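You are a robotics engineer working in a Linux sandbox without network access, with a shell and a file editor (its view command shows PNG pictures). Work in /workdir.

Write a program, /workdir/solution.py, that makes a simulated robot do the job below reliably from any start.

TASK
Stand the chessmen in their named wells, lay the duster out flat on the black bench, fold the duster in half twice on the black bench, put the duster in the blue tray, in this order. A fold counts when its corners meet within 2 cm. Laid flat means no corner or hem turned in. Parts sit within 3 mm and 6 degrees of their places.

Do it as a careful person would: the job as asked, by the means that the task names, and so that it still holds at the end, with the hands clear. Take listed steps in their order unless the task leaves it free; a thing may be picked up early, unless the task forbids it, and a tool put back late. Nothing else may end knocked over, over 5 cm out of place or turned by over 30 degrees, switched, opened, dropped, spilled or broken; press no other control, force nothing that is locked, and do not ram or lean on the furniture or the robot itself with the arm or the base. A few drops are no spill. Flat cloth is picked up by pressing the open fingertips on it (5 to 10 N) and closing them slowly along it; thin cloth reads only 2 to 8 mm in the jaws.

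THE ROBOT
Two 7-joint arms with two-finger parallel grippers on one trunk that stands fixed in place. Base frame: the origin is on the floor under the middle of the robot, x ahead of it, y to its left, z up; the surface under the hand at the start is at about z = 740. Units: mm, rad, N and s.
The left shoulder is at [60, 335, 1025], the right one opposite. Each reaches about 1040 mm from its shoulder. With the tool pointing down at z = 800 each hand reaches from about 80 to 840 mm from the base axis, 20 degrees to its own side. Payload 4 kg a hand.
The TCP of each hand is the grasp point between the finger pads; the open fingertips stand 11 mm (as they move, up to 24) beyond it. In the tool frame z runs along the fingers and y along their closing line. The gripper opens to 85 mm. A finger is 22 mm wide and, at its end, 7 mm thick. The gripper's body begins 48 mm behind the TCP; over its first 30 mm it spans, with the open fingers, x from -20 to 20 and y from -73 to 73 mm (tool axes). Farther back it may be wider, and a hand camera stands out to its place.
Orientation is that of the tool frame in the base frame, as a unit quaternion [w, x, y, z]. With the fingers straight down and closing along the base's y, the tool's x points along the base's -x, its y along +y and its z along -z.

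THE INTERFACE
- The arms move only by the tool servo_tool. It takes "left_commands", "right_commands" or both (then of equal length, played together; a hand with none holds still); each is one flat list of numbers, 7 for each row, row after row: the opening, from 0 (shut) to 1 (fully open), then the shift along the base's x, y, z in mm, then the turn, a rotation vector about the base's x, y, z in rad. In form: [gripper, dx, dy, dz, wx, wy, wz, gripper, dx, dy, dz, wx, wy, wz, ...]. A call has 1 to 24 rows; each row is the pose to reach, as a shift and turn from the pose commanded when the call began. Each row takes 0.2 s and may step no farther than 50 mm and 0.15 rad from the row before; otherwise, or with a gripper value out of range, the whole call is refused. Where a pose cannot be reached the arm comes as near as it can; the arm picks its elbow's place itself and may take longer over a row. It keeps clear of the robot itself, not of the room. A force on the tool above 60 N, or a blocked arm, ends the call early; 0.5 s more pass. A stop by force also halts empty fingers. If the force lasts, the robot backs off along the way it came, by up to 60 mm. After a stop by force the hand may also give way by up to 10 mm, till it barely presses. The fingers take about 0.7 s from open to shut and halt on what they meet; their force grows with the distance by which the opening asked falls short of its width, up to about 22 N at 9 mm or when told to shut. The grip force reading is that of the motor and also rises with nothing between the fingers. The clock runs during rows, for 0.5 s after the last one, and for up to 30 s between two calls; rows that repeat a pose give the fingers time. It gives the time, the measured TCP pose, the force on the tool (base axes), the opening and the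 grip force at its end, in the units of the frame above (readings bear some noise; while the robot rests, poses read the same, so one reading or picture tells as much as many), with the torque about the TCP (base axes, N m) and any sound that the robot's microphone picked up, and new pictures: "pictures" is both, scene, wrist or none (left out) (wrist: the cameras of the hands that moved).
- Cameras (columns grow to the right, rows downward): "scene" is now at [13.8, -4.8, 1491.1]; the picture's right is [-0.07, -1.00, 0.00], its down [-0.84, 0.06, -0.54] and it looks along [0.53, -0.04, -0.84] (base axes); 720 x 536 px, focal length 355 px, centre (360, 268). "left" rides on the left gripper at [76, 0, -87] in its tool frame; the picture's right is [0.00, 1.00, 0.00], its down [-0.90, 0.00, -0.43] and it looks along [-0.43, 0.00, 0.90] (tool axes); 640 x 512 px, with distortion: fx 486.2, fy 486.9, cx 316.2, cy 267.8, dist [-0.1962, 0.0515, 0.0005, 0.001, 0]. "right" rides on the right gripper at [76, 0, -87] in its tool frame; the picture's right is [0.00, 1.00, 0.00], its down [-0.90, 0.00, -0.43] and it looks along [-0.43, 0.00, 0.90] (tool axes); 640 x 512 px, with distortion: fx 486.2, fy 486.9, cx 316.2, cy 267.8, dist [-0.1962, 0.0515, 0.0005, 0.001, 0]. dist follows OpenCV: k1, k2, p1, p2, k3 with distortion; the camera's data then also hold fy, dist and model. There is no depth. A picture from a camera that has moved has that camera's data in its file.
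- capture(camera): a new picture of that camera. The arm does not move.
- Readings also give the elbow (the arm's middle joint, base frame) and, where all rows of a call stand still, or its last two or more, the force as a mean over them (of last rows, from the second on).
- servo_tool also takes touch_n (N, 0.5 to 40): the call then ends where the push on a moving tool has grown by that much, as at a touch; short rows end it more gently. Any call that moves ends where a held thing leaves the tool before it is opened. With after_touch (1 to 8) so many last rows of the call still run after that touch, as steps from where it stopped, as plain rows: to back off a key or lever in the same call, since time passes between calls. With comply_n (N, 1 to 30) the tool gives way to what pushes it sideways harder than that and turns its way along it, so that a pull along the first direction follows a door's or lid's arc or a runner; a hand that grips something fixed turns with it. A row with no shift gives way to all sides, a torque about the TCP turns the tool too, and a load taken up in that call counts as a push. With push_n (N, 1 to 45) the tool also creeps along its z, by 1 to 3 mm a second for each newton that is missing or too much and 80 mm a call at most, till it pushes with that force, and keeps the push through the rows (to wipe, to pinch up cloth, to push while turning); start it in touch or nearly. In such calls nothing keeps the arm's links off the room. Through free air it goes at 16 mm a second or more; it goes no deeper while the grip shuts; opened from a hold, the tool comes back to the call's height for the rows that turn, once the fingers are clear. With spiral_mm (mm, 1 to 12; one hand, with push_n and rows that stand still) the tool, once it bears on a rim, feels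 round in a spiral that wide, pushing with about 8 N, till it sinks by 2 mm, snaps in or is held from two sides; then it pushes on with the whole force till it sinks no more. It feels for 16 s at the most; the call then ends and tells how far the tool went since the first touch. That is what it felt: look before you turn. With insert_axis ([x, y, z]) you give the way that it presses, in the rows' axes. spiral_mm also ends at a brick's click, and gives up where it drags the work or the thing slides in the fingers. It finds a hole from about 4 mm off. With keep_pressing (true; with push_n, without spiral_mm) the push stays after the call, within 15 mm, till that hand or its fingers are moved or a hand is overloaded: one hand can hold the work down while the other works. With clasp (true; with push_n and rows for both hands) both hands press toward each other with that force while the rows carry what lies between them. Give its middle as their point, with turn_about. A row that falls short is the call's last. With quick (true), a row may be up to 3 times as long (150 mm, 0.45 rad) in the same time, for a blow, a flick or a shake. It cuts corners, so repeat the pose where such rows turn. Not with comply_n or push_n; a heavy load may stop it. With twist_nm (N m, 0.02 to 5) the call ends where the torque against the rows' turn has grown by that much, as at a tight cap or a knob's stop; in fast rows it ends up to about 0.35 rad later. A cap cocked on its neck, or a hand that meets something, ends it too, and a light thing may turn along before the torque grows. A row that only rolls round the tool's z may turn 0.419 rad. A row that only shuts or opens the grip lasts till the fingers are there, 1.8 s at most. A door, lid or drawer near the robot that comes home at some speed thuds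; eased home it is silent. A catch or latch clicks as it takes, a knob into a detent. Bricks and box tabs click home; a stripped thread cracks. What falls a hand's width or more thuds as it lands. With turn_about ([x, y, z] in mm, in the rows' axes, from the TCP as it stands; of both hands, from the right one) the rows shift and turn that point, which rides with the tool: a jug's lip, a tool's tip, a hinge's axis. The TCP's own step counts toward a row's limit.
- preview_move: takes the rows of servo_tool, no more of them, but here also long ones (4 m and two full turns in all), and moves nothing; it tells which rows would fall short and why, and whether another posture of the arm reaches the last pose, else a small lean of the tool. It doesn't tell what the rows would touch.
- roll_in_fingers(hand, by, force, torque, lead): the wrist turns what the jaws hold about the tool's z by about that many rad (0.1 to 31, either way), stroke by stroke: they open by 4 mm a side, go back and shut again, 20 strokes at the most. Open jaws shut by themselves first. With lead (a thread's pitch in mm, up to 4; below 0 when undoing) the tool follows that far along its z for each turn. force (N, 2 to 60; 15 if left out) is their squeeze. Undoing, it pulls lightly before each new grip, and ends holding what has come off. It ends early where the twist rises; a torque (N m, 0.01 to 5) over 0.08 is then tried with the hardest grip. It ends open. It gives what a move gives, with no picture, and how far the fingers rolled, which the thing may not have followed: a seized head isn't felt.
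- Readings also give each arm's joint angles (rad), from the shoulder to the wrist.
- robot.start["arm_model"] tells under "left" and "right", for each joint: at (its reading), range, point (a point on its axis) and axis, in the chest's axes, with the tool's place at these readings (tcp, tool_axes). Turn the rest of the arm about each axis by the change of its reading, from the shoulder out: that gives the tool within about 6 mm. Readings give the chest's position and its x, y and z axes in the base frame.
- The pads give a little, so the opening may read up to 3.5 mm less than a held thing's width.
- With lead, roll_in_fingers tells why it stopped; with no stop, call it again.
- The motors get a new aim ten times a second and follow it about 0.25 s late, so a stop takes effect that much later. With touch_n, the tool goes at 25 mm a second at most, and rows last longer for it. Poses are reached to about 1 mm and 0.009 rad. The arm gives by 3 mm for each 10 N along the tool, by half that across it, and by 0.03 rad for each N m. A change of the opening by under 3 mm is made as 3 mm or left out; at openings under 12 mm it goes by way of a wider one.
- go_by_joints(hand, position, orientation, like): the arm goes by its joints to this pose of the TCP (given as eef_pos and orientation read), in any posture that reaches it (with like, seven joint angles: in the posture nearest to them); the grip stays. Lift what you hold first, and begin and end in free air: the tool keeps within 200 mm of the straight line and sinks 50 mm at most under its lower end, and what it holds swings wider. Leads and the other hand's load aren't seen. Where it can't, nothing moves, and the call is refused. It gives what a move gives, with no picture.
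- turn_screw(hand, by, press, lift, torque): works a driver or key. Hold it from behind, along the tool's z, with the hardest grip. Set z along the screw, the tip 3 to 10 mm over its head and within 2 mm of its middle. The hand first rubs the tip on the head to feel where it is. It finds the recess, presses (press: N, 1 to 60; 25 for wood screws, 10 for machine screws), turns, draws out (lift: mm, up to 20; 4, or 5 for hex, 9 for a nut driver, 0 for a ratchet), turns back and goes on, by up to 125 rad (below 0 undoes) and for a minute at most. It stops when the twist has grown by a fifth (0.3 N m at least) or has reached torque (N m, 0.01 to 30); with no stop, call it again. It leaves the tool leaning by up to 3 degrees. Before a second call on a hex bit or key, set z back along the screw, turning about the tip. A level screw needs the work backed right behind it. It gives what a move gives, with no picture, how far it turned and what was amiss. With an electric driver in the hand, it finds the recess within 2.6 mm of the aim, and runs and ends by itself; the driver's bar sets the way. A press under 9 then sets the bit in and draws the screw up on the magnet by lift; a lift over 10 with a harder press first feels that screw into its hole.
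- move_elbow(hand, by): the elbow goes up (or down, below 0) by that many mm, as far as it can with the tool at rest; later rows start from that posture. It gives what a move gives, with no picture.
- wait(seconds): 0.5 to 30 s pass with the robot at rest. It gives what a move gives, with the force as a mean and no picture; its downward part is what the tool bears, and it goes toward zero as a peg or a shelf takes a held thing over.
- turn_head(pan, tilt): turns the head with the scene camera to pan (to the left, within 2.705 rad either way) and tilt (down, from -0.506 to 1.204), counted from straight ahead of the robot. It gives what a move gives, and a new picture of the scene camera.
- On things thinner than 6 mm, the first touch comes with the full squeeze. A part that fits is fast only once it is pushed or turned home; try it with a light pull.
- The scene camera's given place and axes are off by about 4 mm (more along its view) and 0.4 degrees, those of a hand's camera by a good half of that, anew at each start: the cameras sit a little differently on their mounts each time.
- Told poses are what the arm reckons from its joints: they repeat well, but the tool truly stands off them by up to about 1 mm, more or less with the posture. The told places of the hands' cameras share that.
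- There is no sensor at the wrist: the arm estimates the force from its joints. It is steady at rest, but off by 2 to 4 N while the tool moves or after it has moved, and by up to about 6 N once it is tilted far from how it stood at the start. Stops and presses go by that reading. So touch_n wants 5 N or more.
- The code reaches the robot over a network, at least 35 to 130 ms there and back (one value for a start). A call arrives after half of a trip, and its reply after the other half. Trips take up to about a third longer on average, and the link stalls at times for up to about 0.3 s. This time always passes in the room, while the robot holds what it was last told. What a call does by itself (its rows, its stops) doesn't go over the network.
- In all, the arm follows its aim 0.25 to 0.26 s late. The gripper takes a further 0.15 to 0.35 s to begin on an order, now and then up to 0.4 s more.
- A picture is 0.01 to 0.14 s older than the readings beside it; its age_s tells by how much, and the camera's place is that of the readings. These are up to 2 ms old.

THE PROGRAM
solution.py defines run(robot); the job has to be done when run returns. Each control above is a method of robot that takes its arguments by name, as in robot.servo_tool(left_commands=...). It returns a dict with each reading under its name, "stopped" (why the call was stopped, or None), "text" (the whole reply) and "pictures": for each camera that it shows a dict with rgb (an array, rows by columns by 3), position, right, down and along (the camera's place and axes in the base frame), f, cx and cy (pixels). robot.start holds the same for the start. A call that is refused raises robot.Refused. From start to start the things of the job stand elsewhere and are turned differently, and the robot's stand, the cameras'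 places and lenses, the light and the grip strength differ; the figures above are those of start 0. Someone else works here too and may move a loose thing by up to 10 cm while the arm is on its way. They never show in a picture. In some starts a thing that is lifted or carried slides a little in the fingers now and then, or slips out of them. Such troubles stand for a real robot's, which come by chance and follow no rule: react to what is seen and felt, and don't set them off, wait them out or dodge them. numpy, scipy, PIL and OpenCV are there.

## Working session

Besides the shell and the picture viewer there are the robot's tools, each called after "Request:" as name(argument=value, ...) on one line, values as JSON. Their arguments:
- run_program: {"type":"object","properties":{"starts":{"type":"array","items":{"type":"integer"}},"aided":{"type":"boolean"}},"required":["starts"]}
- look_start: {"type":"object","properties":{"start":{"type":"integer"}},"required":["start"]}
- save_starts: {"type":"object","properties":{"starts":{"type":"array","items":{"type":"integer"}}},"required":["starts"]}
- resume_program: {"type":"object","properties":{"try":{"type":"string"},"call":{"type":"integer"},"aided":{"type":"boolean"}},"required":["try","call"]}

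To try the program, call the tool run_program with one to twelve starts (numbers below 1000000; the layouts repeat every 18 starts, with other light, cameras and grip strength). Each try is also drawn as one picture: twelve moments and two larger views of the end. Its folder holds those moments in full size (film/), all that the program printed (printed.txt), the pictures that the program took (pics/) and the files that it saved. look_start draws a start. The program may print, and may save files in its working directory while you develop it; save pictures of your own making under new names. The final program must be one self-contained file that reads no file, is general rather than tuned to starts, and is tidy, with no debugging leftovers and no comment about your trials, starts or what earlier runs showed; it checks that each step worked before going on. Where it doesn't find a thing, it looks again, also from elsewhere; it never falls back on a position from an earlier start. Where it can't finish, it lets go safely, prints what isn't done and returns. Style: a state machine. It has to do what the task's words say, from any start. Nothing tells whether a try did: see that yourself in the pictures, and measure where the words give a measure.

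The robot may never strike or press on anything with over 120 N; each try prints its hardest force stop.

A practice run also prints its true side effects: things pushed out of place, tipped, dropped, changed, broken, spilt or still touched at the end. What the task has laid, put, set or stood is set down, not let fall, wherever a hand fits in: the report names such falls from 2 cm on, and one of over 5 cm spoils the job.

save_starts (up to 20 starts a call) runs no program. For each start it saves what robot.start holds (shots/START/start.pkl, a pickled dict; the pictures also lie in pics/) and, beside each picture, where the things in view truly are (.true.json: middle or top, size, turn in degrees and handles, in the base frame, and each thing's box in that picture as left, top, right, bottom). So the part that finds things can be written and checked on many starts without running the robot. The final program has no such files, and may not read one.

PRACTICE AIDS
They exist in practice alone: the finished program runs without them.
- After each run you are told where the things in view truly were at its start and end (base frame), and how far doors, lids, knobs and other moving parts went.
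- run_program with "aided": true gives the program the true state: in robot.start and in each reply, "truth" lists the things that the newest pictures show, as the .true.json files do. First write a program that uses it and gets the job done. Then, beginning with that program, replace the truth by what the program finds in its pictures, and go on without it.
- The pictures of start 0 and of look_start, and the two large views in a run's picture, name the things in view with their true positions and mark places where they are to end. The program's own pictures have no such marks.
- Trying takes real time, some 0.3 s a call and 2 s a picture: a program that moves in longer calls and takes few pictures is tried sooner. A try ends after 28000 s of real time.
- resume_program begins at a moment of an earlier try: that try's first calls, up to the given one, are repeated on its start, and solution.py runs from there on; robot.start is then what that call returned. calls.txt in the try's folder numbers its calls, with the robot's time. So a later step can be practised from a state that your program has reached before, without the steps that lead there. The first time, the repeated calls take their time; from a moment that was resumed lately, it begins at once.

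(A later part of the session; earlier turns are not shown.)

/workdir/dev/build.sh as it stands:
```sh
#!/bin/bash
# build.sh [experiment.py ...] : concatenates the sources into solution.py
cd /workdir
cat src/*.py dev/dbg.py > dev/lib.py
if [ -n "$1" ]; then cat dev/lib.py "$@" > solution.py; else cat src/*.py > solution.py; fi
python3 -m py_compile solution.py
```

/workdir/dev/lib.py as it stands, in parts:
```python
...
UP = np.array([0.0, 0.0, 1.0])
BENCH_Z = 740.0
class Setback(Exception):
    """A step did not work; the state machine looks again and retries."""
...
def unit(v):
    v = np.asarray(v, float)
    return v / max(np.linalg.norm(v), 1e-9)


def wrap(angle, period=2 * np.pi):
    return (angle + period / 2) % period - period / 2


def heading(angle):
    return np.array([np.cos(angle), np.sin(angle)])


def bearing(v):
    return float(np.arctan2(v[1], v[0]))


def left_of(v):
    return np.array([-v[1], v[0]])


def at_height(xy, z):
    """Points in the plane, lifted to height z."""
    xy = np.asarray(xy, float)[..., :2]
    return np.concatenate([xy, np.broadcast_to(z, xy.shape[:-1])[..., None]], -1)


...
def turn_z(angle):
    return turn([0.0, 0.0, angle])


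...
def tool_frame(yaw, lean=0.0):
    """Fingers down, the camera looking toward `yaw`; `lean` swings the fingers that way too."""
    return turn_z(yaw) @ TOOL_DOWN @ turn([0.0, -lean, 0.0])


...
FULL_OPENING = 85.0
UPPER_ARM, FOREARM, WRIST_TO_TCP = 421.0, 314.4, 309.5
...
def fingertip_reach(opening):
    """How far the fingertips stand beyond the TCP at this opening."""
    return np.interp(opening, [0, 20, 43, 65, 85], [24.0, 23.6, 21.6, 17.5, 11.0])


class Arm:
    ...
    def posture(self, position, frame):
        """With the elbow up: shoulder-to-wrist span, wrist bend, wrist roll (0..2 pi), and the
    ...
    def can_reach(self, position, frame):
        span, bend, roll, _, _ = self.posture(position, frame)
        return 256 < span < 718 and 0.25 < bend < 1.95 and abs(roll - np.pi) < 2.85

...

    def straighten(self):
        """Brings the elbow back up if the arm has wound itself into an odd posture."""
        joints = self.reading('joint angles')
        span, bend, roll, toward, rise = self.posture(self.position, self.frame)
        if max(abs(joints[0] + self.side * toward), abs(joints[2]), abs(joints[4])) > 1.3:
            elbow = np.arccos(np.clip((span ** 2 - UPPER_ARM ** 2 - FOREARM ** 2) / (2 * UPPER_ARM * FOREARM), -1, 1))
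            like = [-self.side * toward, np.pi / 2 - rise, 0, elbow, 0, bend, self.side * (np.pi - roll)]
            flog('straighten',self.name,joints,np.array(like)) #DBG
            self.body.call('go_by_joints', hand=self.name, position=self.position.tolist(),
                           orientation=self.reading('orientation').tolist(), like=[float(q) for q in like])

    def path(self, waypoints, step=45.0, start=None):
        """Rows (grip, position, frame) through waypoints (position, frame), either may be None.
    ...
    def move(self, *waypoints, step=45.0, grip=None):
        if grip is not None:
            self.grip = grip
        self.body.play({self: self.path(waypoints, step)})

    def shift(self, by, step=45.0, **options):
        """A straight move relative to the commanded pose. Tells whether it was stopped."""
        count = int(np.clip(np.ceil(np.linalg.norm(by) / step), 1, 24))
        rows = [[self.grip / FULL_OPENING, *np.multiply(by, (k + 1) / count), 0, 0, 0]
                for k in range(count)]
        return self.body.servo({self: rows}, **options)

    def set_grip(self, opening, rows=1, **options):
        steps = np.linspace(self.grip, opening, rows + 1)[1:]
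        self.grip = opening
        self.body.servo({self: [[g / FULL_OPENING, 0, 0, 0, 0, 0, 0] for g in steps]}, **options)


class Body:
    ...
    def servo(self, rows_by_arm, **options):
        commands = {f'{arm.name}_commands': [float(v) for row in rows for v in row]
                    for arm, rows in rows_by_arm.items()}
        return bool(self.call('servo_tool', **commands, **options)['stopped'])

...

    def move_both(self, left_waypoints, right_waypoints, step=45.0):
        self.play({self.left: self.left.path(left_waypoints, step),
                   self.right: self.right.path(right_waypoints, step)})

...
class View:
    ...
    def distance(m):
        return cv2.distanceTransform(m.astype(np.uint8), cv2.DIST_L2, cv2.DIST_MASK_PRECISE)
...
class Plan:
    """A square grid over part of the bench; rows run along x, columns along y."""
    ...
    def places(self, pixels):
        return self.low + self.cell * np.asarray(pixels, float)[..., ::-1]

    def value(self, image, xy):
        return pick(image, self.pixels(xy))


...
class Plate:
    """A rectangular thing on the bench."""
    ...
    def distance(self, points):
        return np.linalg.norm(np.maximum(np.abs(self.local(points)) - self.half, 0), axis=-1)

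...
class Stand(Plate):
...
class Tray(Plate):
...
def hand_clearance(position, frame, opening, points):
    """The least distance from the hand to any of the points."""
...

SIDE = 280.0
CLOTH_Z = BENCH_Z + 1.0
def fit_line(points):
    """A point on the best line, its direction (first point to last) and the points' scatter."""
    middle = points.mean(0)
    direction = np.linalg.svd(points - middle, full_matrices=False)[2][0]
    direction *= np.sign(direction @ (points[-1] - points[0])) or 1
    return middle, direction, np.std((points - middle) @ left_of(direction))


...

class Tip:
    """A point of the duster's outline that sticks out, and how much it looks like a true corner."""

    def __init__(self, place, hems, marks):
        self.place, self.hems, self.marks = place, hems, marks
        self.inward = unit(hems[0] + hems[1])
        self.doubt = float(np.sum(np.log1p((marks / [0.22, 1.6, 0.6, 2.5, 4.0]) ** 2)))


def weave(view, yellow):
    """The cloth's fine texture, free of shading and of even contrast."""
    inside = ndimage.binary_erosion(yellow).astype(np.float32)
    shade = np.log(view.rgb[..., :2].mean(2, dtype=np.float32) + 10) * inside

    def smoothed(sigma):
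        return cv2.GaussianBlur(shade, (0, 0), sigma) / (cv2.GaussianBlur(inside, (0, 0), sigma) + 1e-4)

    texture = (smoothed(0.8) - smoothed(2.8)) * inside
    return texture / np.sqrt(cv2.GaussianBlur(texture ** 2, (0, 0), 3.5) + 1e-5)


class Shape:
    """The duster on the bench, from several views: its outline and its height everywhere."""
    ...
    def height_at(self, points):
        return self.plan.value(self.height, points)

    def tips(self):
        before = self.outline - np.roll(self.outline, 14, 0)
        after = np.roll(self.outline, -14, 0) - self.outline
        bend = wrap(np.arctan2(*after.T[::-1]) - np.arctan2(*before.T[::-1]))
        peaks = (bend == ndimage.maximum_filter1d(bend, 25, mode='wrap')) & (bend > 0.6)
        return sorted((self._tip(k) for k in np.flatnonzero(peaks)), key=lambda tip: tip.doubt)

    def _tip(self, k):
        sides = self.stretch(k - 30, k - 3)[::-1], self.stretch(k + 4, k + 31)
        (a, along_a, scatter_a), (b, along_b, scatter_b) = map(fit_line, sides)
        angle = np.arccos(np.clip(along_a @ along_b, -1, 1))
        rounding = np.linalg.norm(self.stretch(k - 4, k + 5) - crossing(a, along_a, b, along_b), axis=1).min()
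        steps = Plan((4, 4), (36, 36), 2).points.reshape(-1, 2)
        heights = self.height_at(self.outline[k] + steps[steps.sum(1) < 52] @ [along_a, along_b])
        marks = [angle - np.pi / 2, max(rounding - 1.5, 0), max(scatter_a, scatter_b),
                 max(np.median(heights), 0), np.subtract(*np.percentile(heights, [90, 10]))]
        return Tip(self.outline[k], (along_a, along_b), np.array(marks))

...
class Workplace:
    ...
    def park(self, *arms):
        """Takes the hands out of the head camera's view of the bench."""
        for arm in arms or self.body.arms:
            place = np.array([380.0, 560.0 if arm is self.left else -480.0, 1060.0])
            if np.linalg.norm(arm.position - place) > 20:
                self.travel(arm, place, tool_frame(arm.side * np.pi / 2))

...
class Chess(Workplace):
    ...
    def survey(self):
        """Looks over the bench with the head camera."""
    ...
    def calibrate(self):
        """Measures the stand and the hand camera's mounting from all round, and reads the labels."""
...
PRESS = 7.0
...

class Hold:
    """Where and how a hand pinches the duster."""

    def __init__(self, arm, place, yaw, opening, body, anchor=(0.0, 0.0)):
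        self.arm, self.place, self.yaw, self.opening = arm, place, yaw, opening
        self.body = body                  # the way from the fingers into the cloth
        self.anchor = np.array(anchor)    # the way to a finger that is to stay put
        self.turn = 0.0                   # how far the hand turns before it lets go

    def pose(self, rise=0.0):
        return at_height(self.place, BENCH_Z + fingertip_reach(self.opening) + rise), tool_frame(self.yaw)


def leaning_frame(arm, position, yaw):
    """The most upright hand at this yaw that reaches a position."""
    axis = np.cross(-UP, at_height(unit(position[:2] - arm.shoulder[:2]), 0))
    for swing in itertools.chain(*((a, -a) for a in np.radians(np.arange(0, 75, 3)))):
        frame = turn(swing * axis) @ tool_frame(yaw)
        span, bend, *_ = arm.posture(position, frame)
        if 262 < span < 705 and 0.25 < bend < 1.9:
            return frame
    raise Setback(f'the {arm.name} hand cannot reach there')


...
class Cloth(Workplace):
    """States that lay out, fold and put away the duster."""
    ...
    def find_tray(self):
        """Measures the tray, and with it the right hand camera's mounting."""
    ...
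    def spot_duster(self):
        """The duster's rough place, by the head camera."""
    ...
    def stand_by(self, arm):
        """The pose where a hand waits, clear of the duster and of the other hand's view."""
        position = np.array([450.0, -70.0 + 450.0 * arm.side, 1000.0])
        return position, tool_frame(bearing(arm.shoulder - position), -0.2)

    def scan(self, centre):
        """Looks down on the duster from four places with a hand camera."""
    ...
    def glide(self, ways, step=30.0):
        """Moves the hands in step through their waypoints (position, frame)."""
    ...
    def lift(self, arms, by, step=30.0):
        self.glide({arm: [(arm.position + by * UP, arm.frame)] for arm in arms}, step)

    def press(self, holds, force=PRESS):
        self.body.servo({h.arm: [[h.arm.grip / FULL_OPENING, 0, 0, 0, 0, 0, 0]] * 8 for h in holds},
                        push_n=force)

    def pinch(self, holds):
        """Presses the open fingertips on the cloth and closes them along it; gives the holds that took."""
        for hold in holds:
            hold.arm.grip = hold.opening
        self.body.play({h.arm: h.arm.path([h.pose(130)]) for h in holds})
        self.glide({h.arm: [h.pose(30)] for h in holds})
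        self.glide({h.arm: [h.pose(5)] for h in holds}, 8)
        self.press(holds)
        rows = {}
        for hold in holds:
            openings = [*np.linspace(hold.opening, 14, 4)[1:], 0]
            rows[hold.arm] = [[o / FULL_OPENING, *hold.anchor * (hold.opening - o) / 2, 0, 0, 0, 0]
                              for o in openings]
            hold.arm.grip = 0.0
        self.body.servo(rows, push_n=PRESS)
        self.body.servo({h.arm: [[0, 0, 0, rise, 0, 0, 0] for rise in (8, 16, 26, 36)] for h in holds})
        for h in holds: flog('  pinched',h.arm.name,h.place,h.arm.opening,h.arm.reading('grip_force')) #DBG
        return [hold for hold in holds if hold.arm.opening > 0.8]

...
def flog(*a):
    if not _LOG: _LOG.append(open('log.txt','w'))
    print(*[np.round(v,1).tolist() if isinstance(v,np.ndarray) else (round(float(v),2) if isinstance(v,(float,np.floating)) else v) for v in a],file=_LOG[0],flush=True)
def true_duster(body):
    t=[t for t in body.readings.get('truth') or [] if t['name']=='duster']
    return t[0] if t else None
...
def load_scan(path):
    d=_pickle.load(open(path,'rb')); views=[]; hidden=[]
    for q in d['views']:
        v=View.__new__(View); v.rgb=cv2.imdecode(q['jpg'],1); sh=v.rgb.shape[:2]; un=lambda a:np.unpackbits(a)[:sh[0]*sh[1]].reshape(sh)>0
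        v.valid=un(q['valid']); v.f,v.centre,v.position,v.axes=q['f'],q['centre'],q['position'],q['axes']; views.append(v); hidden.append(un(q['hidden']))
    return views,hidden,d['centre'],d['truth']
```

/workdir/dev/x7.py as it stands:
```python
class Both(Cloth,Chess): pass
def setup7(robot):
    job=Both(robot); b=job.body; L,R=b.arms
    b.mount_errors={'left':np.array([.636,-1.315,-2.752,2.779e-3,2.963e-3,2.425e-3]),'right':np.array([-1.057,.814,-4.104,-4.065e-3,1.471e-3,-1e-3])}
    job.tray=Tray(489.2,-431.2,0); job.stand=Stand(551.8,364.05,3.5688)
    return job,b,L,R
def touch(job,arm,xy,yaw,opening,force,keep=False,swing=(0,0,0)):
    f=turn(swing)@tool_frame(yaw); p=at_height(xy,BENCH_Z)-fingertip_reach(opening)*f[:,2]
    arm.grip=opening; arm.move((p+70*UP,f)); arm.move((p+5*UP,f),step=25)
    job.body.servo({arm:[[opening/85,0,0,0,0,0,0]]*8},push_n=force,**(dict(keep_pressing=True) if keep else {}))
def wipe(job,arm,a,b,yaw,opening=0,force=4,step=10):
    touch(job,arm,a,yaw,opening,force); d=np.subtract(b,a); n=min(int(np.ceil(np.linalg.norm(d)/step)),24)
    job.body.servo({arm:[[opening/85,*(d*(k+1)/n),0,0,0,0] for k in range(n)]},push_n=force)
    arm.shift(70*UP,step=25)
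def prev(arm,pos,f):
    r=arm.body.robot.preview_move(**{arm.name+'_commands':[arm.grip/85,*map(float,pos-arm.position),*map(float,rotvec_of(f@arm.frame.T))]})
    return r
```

View /workdir/pics/m.png

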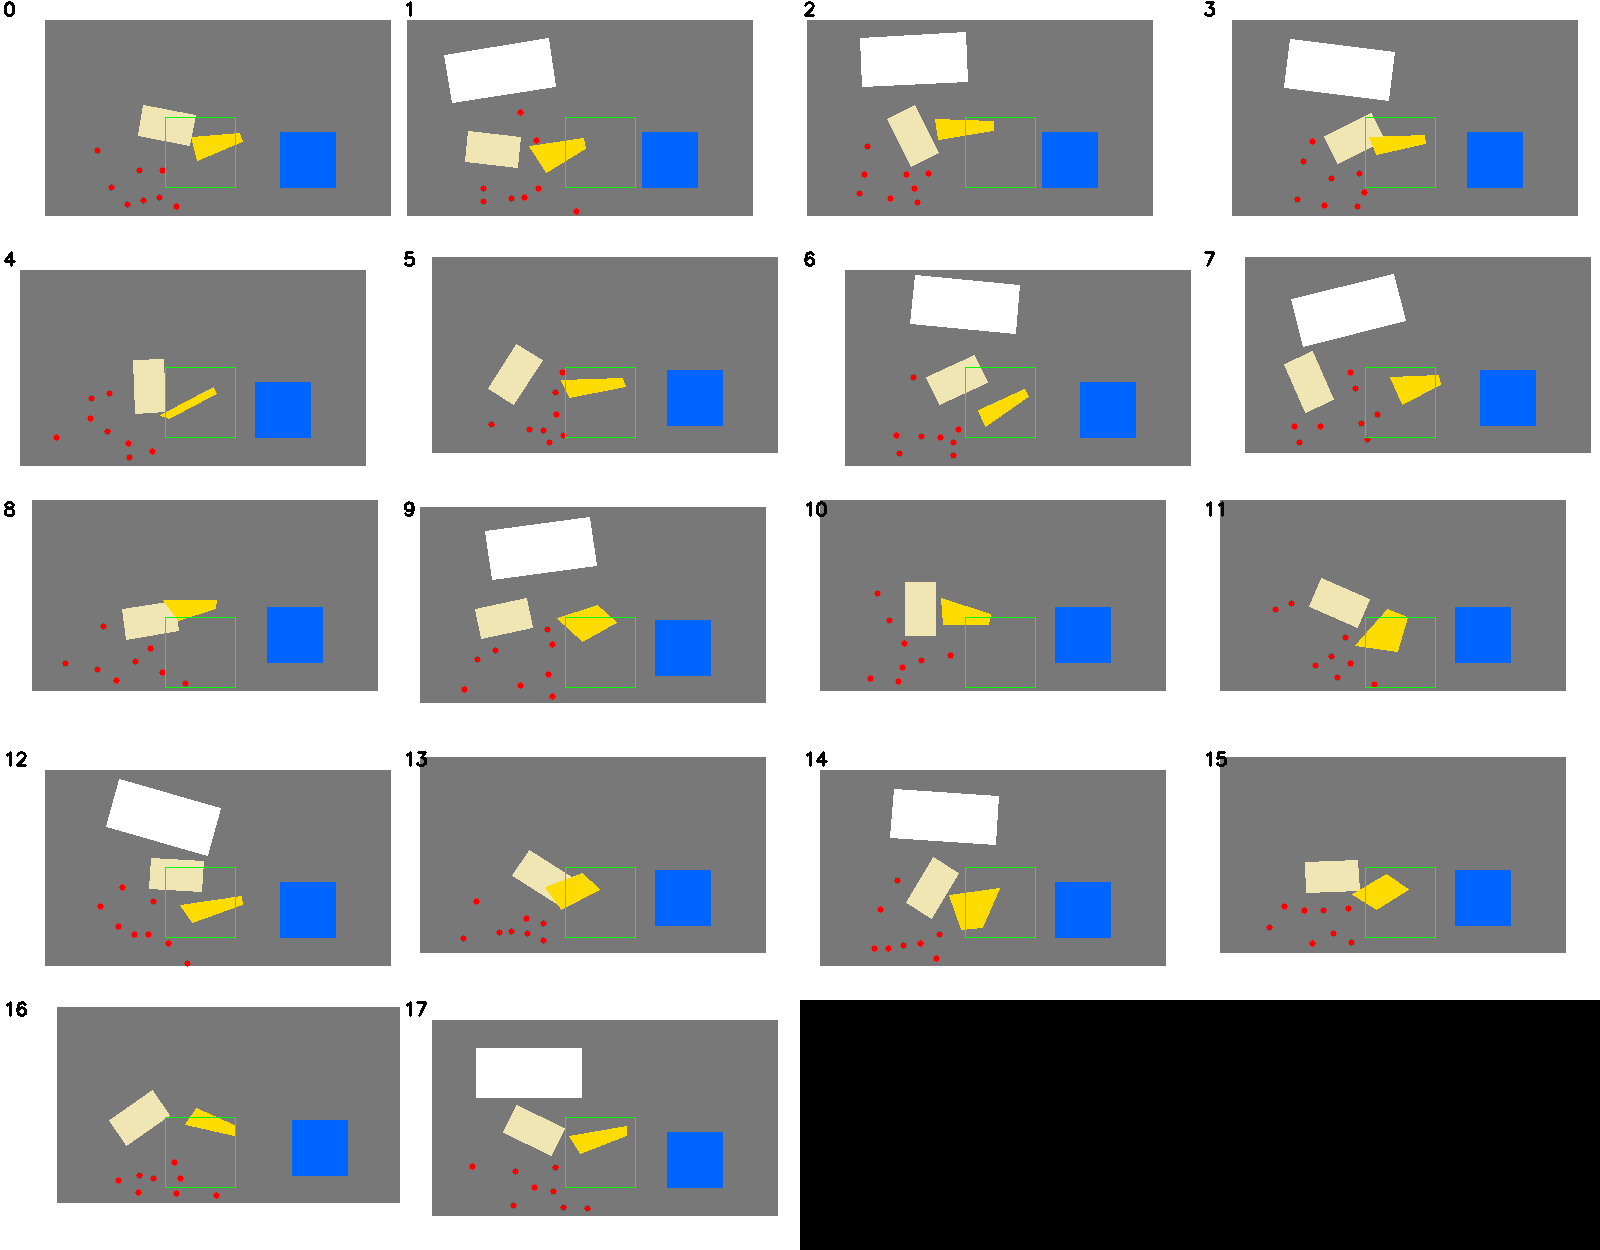

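```bash
cd /workdir
python3 - <<'E'
s=open('src/b_arm.py').read()
s=s.replace('''    def straighten(self):''','''    def links(self, position, frame):
        """Points along the forearm and the hand, and at the camera, with the elbow up."""
        _, _, _, toward, rise = self.posture(position, frame)
        elbow = self.shoulder + UPPER_ARM * np.append(np.cos(rise) * heading(toward), np.sin(rise))
        wrist, steps = position - WRIST_TO_TCP * frame[:, 2], np.linspace(0, 1, 9)[:, None]
        bumps = position + np.array([(50, 0, -105), (45, 0, -160), (0, 25, -70), (0, -25, -70)]) @ frame.T
        return np.concatenate([elbow + steps * (wrist - elbow), wrist + 0.7 * steps * (position - wrist), bumps])

    def straighten(self):''')
s=s.replace('''    def move_both(self''','''    def gap_between(self, poses):
        """How near the middle lines of the two arms come, given a pose for each."""
        left, right = (arm.links(*poses[arm]) for arm in self.arms)
        return np.linalg.norm(left[:, None] - right, axis=2).min()

    def move_both(self''')
open('src/b_arm.py','w').write(s)

s=open('src/h_duster.py').read()
a=s.index("class Tip:"); b=s.index("def weave(")
s=s[:a]+'''class Spot:
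    """A place on the duster's outline: a corner or a piece of hem, unless `doubt` is high."""

    def __init__(self, index, place, hems, marks, scales):
        self.index, self.place, self.hems, self.marks = index, place, hems, np.array(marks)
        self.inward = unit(left_of(hems[1] - hems[0]))
        self.is_tip = hems[0] @ hems[1] > -0.9
        self.doubt = float(np.sum(np.log1p((self.marks / scales) ** 2)))


'''+s[b:]
a=s.index("        return Tip(self.outline[k]")
s=s[:a]+'''        return Spot(k, self.outline[k], (along_a, along_b), marks, [0.22, 1.6, 0.6, 2.5, 4.0])

    def hems(self):
        """Spots along the outline where it runs straight."""
        spots = []
        for k in range(0, len(self.outline), 12):
            _, along, scatter = fit_line(self.stretch(k - 30, k + 31))
            steps = Plan((-26, 4), (27, 28), 2).points.reshape(-1, 2)
            heights = self.height_at(self.outline[k] + steps @ [along, left_of(along)])
            marks = [scatter, max(np.median(heights), 0), np.subtract(*np.percentile(heights, [90, 10]))]
            if scatter < 1.6:
                spots.append(Spot(k, self.outline[k], (-along, along), marks, [0.6, 1.5, 3.0]))
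        return sorted(spots, key=lambda spot: spot.doubt)

    def break_between(self, a, b):
        """How far the outline between two spots is from being one smooth hem on the bench."""
        count, breaks = len(self.outline), []
        for first, last in ((a.index, b.index), (b.index, a.index)):
            last += count * (last < first)
            if 60 < last - first < SIDE + 20:
                points = self.stretch(first + 4, last - 3)[::10]
                turns = np.abs(wrap(np.diff(np.arctan2(*np.diff(points, axis=0).T[::-1]))))
                breaks.append(np.sort(turns)[-2:].sum() / 0.8 + np.median(self.height_at(points)) / 8)
        return min(breaks + [3.0])

    def crest(self):
        """The highest fold: its place, its height and the bearing that it runs in."""
        smooth = cv2.GaussianBlur(self.height * self.mask, (0, 0), 7)
        peak = np.array(np.unravel_index(smooth.argmax(), smooth.shape))
        place, yaws = self.plan.places(peak[::-1]), np.arange(12) * np.pi / 12
        sides = np.array([self.plan.value(smooth, place + 28 * side * heading(yaws + np.pi / 2).T) for side in (1, -1)])
        return place, float(smooth.max()), yaws[(sides.sum(0) + sides.max(0)).argmin()]
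'''
s=s.replace("SIDE = 280.0","SIDE = 290.0")
open('src/h_duster.py','w').write(s)

s=open('src/m_clothjob.py').read()
a=s.index("class Hold:"); b=s.index("def leaning_frame")
s=s[:a]+'''class Hold:
    """Where and how a hand pinches the duster; the pleat that it raises runs along `body`."""

    def __init__(self, arm, place, body, opening, anchor=(0.0, 0.0)):
        self.arm, self.place, self.opening = arm, place, opening
        self.body = body                  # the way from the fingers into the cloth
        self.anchor = np.array(anchor)    # the way to a finger that is to stay put
        self.yaw = bearing(body)
        self.turn = 0.0                   # how far the hand turns before it lets go

    def pose(self, rise=0.0):
        return at_height(self.place, BENCH_Z + fingertip_reach(self.opening) + rise), tool_frame(self.yaw)


'''+s[b:]
a=s.index("    def pinch(self")
s=s[:a]+'''    def hover(self, holds):
        """Brings the open hands over their holds, the nearer one first."""
        for arm in self.body.arms:
            if all(hold.arm is not arm for hold in holds):
                arm.move(self.stand_by(arm))
        for hold in sorted(holds, key=lambda h: np.linalg.norm(h.arm.position[:2] - h.place)):
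            position, frame = hold.pose(130)
            hold.arm.move((position, frame), grip=hold.opening)

    def pinch(self, holds):
        """Presses the open fingertips on the cloth and closes them along it; gives the holds that failed."""
        for hold in holds:
            hold.arm.grip = hold.opening
        self.glide({h.arm: [h.pose(30)] for h in holds})
        self.glide({h.arm: [h.pose(5)] for h in holds}, 9)
        self.press(holds)
        rows = {}
        for hold in holds:
            openings = [*np.linspace(hold.opening, 14, 4)[1:], 0]
            rows[hold.arm] = [[o / FULL_OPENING, *hold.anchor * (hold.opening - o) / 2, 0, 0, 0, 0]
                              for o in openings]
            hold.arm.grip = 0.0
        self.body.servo(rows, push_n=PRESS)
        self.body.servo({h.arm: [[0, 0, 0, rise, 0, 0, 0] for rise in (6, 14, 22, 30)] for h in holds})
        for h in holds: flog('  pinched',h.arm.name,h.place,h.arm.opening) #DBG
        return [hold for hold in holds if hold.arm.opening < 1.2]

    def take_up(self, holds):
        """Pinches at all the holds, deeper in the cloth where it fails. Tells whether all took."""
        self.hover(holds)
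        missing = holds
        for _ in range(3):
            missing = self.pinch(missing)
            if not missing:
                return True
            for hold in missing:
                hold.place, hold.opening = hold.place + 7 * hold.body, hold.opening + 7
                hold.arm.set_grip(hold.opening)
        held = [hold for hold in holds if hold not in missing]
        if held:
            self.glide({h.arm: [(at_height(h.arm.position, BENCH_Z + 27), h.arm.frame)] for h in held}, 12)
            for hold in held:
                hold.turn = 0.0
            self.unpinch(held)
        self.lift([hold.arm for hold in missing], 110)
        return False

    def unpinch(self, holds):
        """Presses the fingertips on the bench and opens them, which spreads the pleat again."""
        self.press(holds, 5.0)
        rows = {}
        for hold in holds:
            anchor = turn_z(hold.turn)[:2, :2] @ hold.anchor
            rows[hold.arm] = [[o / FULL_OPENING, *-anchor * o / 2, 0, 0, 0, 0]
                              for o in np.linspace(14, hold.opening + 2, 3)]
            hold.arm.grip = hold.opening + 2
        self.body.servo(rows, push_n=5.0)
        self.body.servo({h.arm: [[h.arm.grip / FULL_OPENING, 0, 0, rise, 0, 0, 0]
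                                 for rise in (10, 25, 60, 100, 140)] for h in holds})

    def hand_options(self, hold, goal, obstacles):
        """The ways (cost, yaw, turn) in which a hand can pinch here and then turn the pleat toward `goal`."""
        arm, options = hold.arm, []
        towards = [bearing(self.lane.place((along, 120 * arm.side))[:2] - arm.shoulder[:2]) for along in (-250, 300)]
        wanted = wrap(bearing(goal) - bearing(hold.body))
        for hold.yaw in bearing(hold.body) + np.array([0, np.pi]):
            position, frame = hold.pose()
            if not (arm.can_reach(position, frame) and arm.can_reach(position + 130 * UP, frame)
                    and hand_clearance(position, frame, hold.opening, obstacles) > 8):
                continue
            _, _, roll, toward, _ = arm.posture(position, frame)
            rolls = roll - np.pi + wrap(toward - np.array(towards))
            possible = np.clip(wanted, -2.6 - rolls.min(), 2.6 - rolls.max())
            if abs(roll - np.pi) < 2.7 and abs(possible - wanted) < 0.9:
                worst = max(abs(roll - np.pi), *np.abs(rolls + possible))
                options.append((2 * abs(possible - wanted) + max(worst - 2, 0), hold.yaw, possible))
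        return options

    def arrange(self, holds, goals, obstacles):
        """Sets the hands' yaws and turns for the holds; gives the cost, infinite if there is no way."""
        best = (np.inf, ())
        for options in itertools.product(*(self.hand_options(*pair, obstacles) for pair in zip(holds, goals))):
            for hold, (_, hold.yaw, hold.turn) in zip(holds, options):
                pass
            cost = sum(option[0] for option in options)
            if cost < best[0] and (len(holds) < 2 or self.body.gap_between({h.arm: h.pose() for h in holds}) > 112):
                best = (cost, options)
        for hold, (_, hold.yaw, hold.turn) in zip(holds, best[1]):
            pass
        return best[0]

    @staticmethod
    def hold_at(arm, spot, partner=None):
        """A pinch whose pleat runs straight into the cloth, so that it turns no corner or hem in."""
        inset, opening = (30, 30) if spot.is_tip else (15, 34)
        across = left_of(spot.inward)
        anchor = (0, 0) if partner is None else across * np.sign(across @ (partner.place - spot.place))
        return Hold(arm, spot.place + inset * spot.inward, spot.inward, opening, anchor)

    def pair_cost(self, a, b):
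        """Low for two spots that are likely to be the ends of one hem."""
        length, along = np.linalg.norm(b.place - a.place), unit(b.place - a.place)
        if length < 135:
            return np.inf
        cost = sum(spot.doubt if spot.is_tip else 3.5 + spot.doubt for spot in (a, b)) - length / 70
        cost += 2 * np.clip(self.shape.break_between(a, b) - 0.7, 0, 2)
        facing = min(a.inward @ along, -b.inward @ along)
        return cost + 20 * max(facing - 0.8, 0) + 8 * (length > SIDE + 12)

    def plan_pair(self, left_spot, right_spot, obstacles):
        """Cost, holds, and the way (+1 or -1 along the lane) that the cloth will trail."""
        holds = [self.hold_at(self.left, left_spot, right_spot), self.hold_at(self.right, right_spot, left_spot)]
        ahead = -left_of(unit(left_spot.place - right_spot.place))
        sides = [hold.body @ ahead for hold in holds]
        trail = np.sign(sum(sides) + 0.001 * (self.shape.centre - left_spot.place) @ ahead)
        goals = [self.lane.axes @ [np.sign(side) if abs(side) > 0.3 else trail, -hold.arm.side * spot.is_tip]
                 for hold, side, spot in zip(holds, sides, (left_spot, right_spot))]
        return self.arrange(holds, goals, obstacles) + 0.4 * (trail > 0), holds, trail

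    def best_pair(self):
        spots = self.shape.tips()[:6] + self.shape.hems()[:30]
        pairs = sorted(((self.pair_cost(a, b), a, b) for a, b in itertools.combinations(spots, 2)),
                       key=lambda pair: pair[0])
        obstacles, best = self.obstacles(), (np.inf, None, 0, ())
        for cost, a, b in pairs[:60]:
            if cost >= best[0]:
                break
            for order in ((a, b), (b, a)):
                if unit(order[0].place - order[1].place) @ self.lane.axes[:, 1] > -0.45:
                    extra, holds, trail = self.plan_pair(*order, obstacles)
                    if cost + extra < best[0]:
                        best = (cost + extra, holds, trail, order)
        return best

    def lane_pose(self, hold, along, across, rise):
        position = self.lane.place((along, across), BENCH_Z + fingertip_reach(0) + rise)
        return position, leaning_frame(hold.arm, position, hold.yaw + hold.turn)

    def hang(self, holds, along, width, rise):
        """Lifts what the hands hold and brings it over the lane, the hands `width` apart."""
        starts = np.array([hold.arm.position for hold in holds])
        ends = np.array([self.lane_pose(h, along, h.arm.side * width / 2, rise)[0] for h in holds])
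        spread = starts[0] - starts.mean(0)
        swing = wrap(bearing(ends[0] - ends.mean(0)) - bearing(spread)) if len(holds) > 1 else 0
        ways = {hold.arm: [] for hold in holds}
        for climbed, gone in ((0.35, 0), (0.65, 0.15), (0.85, 0.45), (1, 0.75), (1, 1)):
            middle = starts.mean(0) + (ends - starts).mean(0) * [gone, gone, climbed]
            for hold, sign in zip(holds, (1, -1)):
                position = middle + sign * turn_z(gone * swing) @ spread
                ways[hold.arm].append((position, leaning_frame(hold.arm, position, hold.yaw + gone * hold.turn)))
        self.glide(ways, 40)

    def stretch(self, widest):
        """Draws the hands apart until the cloth between them is taut; gives their distance."""
        spare = (widest - np.linalg.norm(self.left.position - self.right.position)) / 2
        if spare > 1:
            steps = np.linspace(0, spare, int(min(spare / 4, 23)) + 2)[1:]
            self.body.servo({arm: [[0, *self.lane.axes[:, 1] * arm.side * step, 0, 0, 0, 0] for step in steps]
                             for arm in self.body.arms}, touch_n=5)
        return np.linalg.norm(self.left.position - self.right.position)

    def shake(self, holds):
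        swing = at_height(45 * self.lane.axes[:, 0], 0)
        rows = [[0, *(k * swing), 0, 0, 0] for k in (1, 1, -1, -1, 1, 1, -1, -1, 0, 0, 0, 0, 0)]
        self.body.servo({h.arm: rows for h in holds}, quick=True)

    def lay(self, holds, trail, width, length):
        """Drags the hanging duster down onto the lane, or in over the bench's front edge."""
        if trail > 0:
            end = max(-SIDE / 2 + 20 - (length - 265), self.lane.front + 30)
            start = min(end + length + 145, self.lane.back)
            profile = [(start, length + 45), (start - 10, length - 10), (start - 110, length - 75),
                       (end + 100, 35), (end, 3)]
        else:
            end, edge = SIDE / 2 - 20 + (length - 265), self.lane.front
            profile = [(edge - 35, length + 45), (edge - 35, 90), (edge + 30, 40), (end - 60, 20), (end, 3)]
        self.glide({h.arm: [self.lane_pose(h, along, h.arm.side * width / 2, rise) for along, rise in profile]
                    for h in holds}, 28)

    def choose_lane(self):
        """Finds a clear place for the flat duster, with a run-up behind it."""
        front = self.tray.centre[0] - 220
        square = Plan((-SIDE / 2, -SIDE / 2), (SIDE / 2 + 1, SIDE / 2 + 1), SIDE / 10).points.reshape(-1, 2)
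        run_up = Plan((SIDE / 2, -SIDE / 2), (330, SIDE / 2 + 1), SIDE / 10).points.reshape(-1, 2)
        best = (np.inf, None)
        for pose in itertools.product(front + np.arange(175, 260, 15), np.arange(-250, 100, 10),
                                      np.radians([-15, -8, 0, 8])):
            lane = Plate(*pose)
            lying, swept = lane.place(square, BENCH_Z), lane.place(run_up, BENCH_Z)
            gaps = [self.tray.distance(lying).min() * 1.5, self.stand.distance(lying).min(),
                    self.stand.distance(swept).min() + 15, (lying[:, 0].min() - front) * 1.5]
            cost = np.sum(np.exp(-np.array(gaps) / 25)) + (abs(pose[1] + 40) + abs(pose[0] - 470)) / 2000 + abs(pose[2]) / 3
            if cost < best[0]:
                best = (cost, lane)
        self.lane = lane = best[1]
        lane.front, lane.back = (front - lane.centre[0]) - abs(np.tan(lane.yaw)) * SIDE / 2, 330.0
        if self.leaflet:
            local = lane.local(self.leaflet.points)
            lane.back = min([lane.back, *local[np.abs(local[:, 1]) < SIDE / 2 + 15, 0] - 20])
        flog('lane',lane.pose,np.degrees(lane.yaw),lane.front,lane.back,best[0]) #DBG

    def spread_by_two(self, holds, trail, length):
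        if not self.take_up(holds):
            return 'miss'
        width = np.linalg.norm(self.left.position - self.right.position)
        along = 120 if trail > 0 else -100
        self.hang(holds, along, width, 350)
        width = self.stretch(300) - 5
        flog('  stretched',width+5,self.left.opening,self.right.opening) #DBG
        if width > 290:
            holds[0].arm.set_grip(50)
            holds[0].arm.move(self.stand_by(holds[0].arm))
            self.lay_by_one(holds[1])
            return 'diag'
        self.glide({h.arm: [self.lane_pose(h, along, h.arm.side * width / 2, 350)] for h in holds})
        self.shake(holds)
        self.lay(holds, trail, width, length)
        self.unpinch(holds)
        return f'2{"+" if trail>0 else "-"}{width+5:.0f}'

    def lay_by_one(self, hold):
        trail = np.sign(heading(bearing(hold.body) + hold.turn) @ self.lane.axes[:, 0])
        self.hang([hold], 100 * trail, 0, 410)
        self.shake([hold])
        self.lay([hold], trail, 0, 350)
        self.unpinch([hold])

    def spread_by_one(self):
        """Hangs the duster by its best corner, or else by its highest fold, and drags it out."""
        obstacles, options = self.obstacles(), []
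        place, height, yaw = self.shape.crest()
        for arm, trail in itertools.product(self.body.arms, (-1, 1)):
            holds = [(tip.doubt, self.hold_at(arm, tip)) for tip in self.shape.tips()[:3]]
            holds += [(4.5 + hem.doubt, self.hold_at(arm, hem)) for hem in self.shape.hems()[:3]]
            for cost, hold in holds + [(6.0, Hold(arm, place, sign * heading(yaw), 56)) for sign in (1, -1)]:
                options.append((cost + self.arrange([hold], [trail * self.lane.axes[:, 0]], obstacles)
                                + 0.3 * abs(hold.turn) + 0.4 * (trail > 0), hold))
        cost, hold = min(options, key=lambda option: option[0])
        flog(' single',hold.place,cost,hold.opening) #DBG
        if cost == np.inf:
            raise Setback('the duster is out of reach')
        kind = '1c' if hold.opening == 30 else '1h' if hold.opening == 34 else '1r'
        if hold.place is place:
            self.hover([hold])
            self.glide({hold.arm: [hold.pose(max(height - 26, 4))]}, 15)
            hold.arm.set_grip(0, rows=3)
            self.lift([hold.arm], 30)
            flog('  crest',height,hold.arm.opening) #DBG
            hold.opening = 30
            if hold.arm.opening < 1.2:
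                return 'miss'
        elif not self.take_up([hold]):
            return 'miss'
        self.lay_by_one(hold)
        return kind
'''
open('src/m_clothjob.py','w').write(s)
E
cat > dev/e.py <<'E'
class Both(Cloth,Chess): pass
def run(robot):
    job=Both(robot); b=job.body; L,R=b.arms
    job.survey(); job.calibrate(); job.park(L); job.find_tray(); job.park(R); job.choose_lane()
    c=job.spot_duster(); hist=[]; N=6
    for it in range(N+1):
      try:
        s=job.scan(c)
        if not s.whole or np.linalg.norm(s.centre-c)>110: s=job.scan((s.outline.min(0)+s.outline.max(0))/2)
        t=true_duster(b); hist.append(f"{t['lies_open']:.2f}" if t else '?')
        if s.area>.93*SIDE**2 or it==N: break
        cost,holds,trail,spots=job.best_pair()
        flog(' pair',cost,trail,*[(p.place.round().tolist(),'tip' if p.is_tip else 'hem',round(p.doubt,1)) for p in spots])
        if cost<13: hist.append('['+''.join('c' if p.is_tip else 'h' for p in spots)+job.spread_by_two(holds,trail,265 if all(p.is_tip and p.doubt<5 for p in spots) else 320)+']')
        else: hist.append('['+job.spread_by_one()+']')
        c=job.lane.centre
      except Setback as e:
        hist.append('ERR'); flog('ERR',e)
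        try:
            for a in b.arms: a.set_grip(60); a.shift(max(900-a.position[2],10)*UP); a.straighten()
            job.park(); c=job.spot_duster()
        except Setback as e: hist.append('ERR2'); flog('ERR2',e); break
    print(*hist,round(_time.time()-_T0))
E
dev/build.sh dev/e.py; cat > /tmp/t4.py <<'E'
import sys; sys.path.insert(0,'dev')
from lib import *
import pickle
class Rb: start=pickle.load(open('shots/7/start.pkl','rb')); Refused=Exception
job=Cloth(Rb); job.tray=Tray(489.2,-431.2,0); job.stand=Stand(551.8,364.05,3.5688)
import time; t0=time.time(); job.choose_lane(); print(job.lane.pose,time.time()-t0)
views,hidden,c,t=load_scan('runs/021_start7/scan00.pkl'); job.shape=Shape(views,hidden,c); print(time.time()-t0)
r=job.best_pair(); print(r[0],r[2],[(p.place,p.is_tip,p.doubt,p.inward) for p in r[3]],[(h.yaw,h.turn) for h in r[1]],time.time()-t0); print(job.shape.crest())
E
python3 /tmp/t4.py; rm -f log.txt
```

```text
[489.2 -40.    0. ] 0.09072446823120117
2.412130117416382
2.901200378809508 -1.0 [(array([576.45461029,  24.83562238]), np.True_, 1.936570920905079, array([-0.71131029, -0.70287813])), (array([ 580.78134414, -223.64564903]), np.True_, 4.514900010100985, array([-0.92309612,  0.38456931]))] [(np.float64(-2.362156965361537), np.float64(0.005962475169192238)), (np.float64(2.7468514466219793), np.float64(-0.3906569564296345))] 2.4822545051574707
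(array([ 365., -135.]), 16.079986572265625, np.float64(2.0943951023931953))
```

```bash
cd /workdir; python3 - <<'E'
s=open('src/h_duster.py').read()
s=s.replace("        self.doubt = float(np.sum(np.log1p((self.marks / scales) ** 2)))","        self.doubt = float(np.sum(np.log1p((self.marks / scales) ** 2)) + self.is_tip * 10 * max(abs(marks[0]) - 0.3, 0))")
open('src/h_duster.py','w').write(s)
E
dev/build.sh dev/e.py
```

```text
(no output)
```

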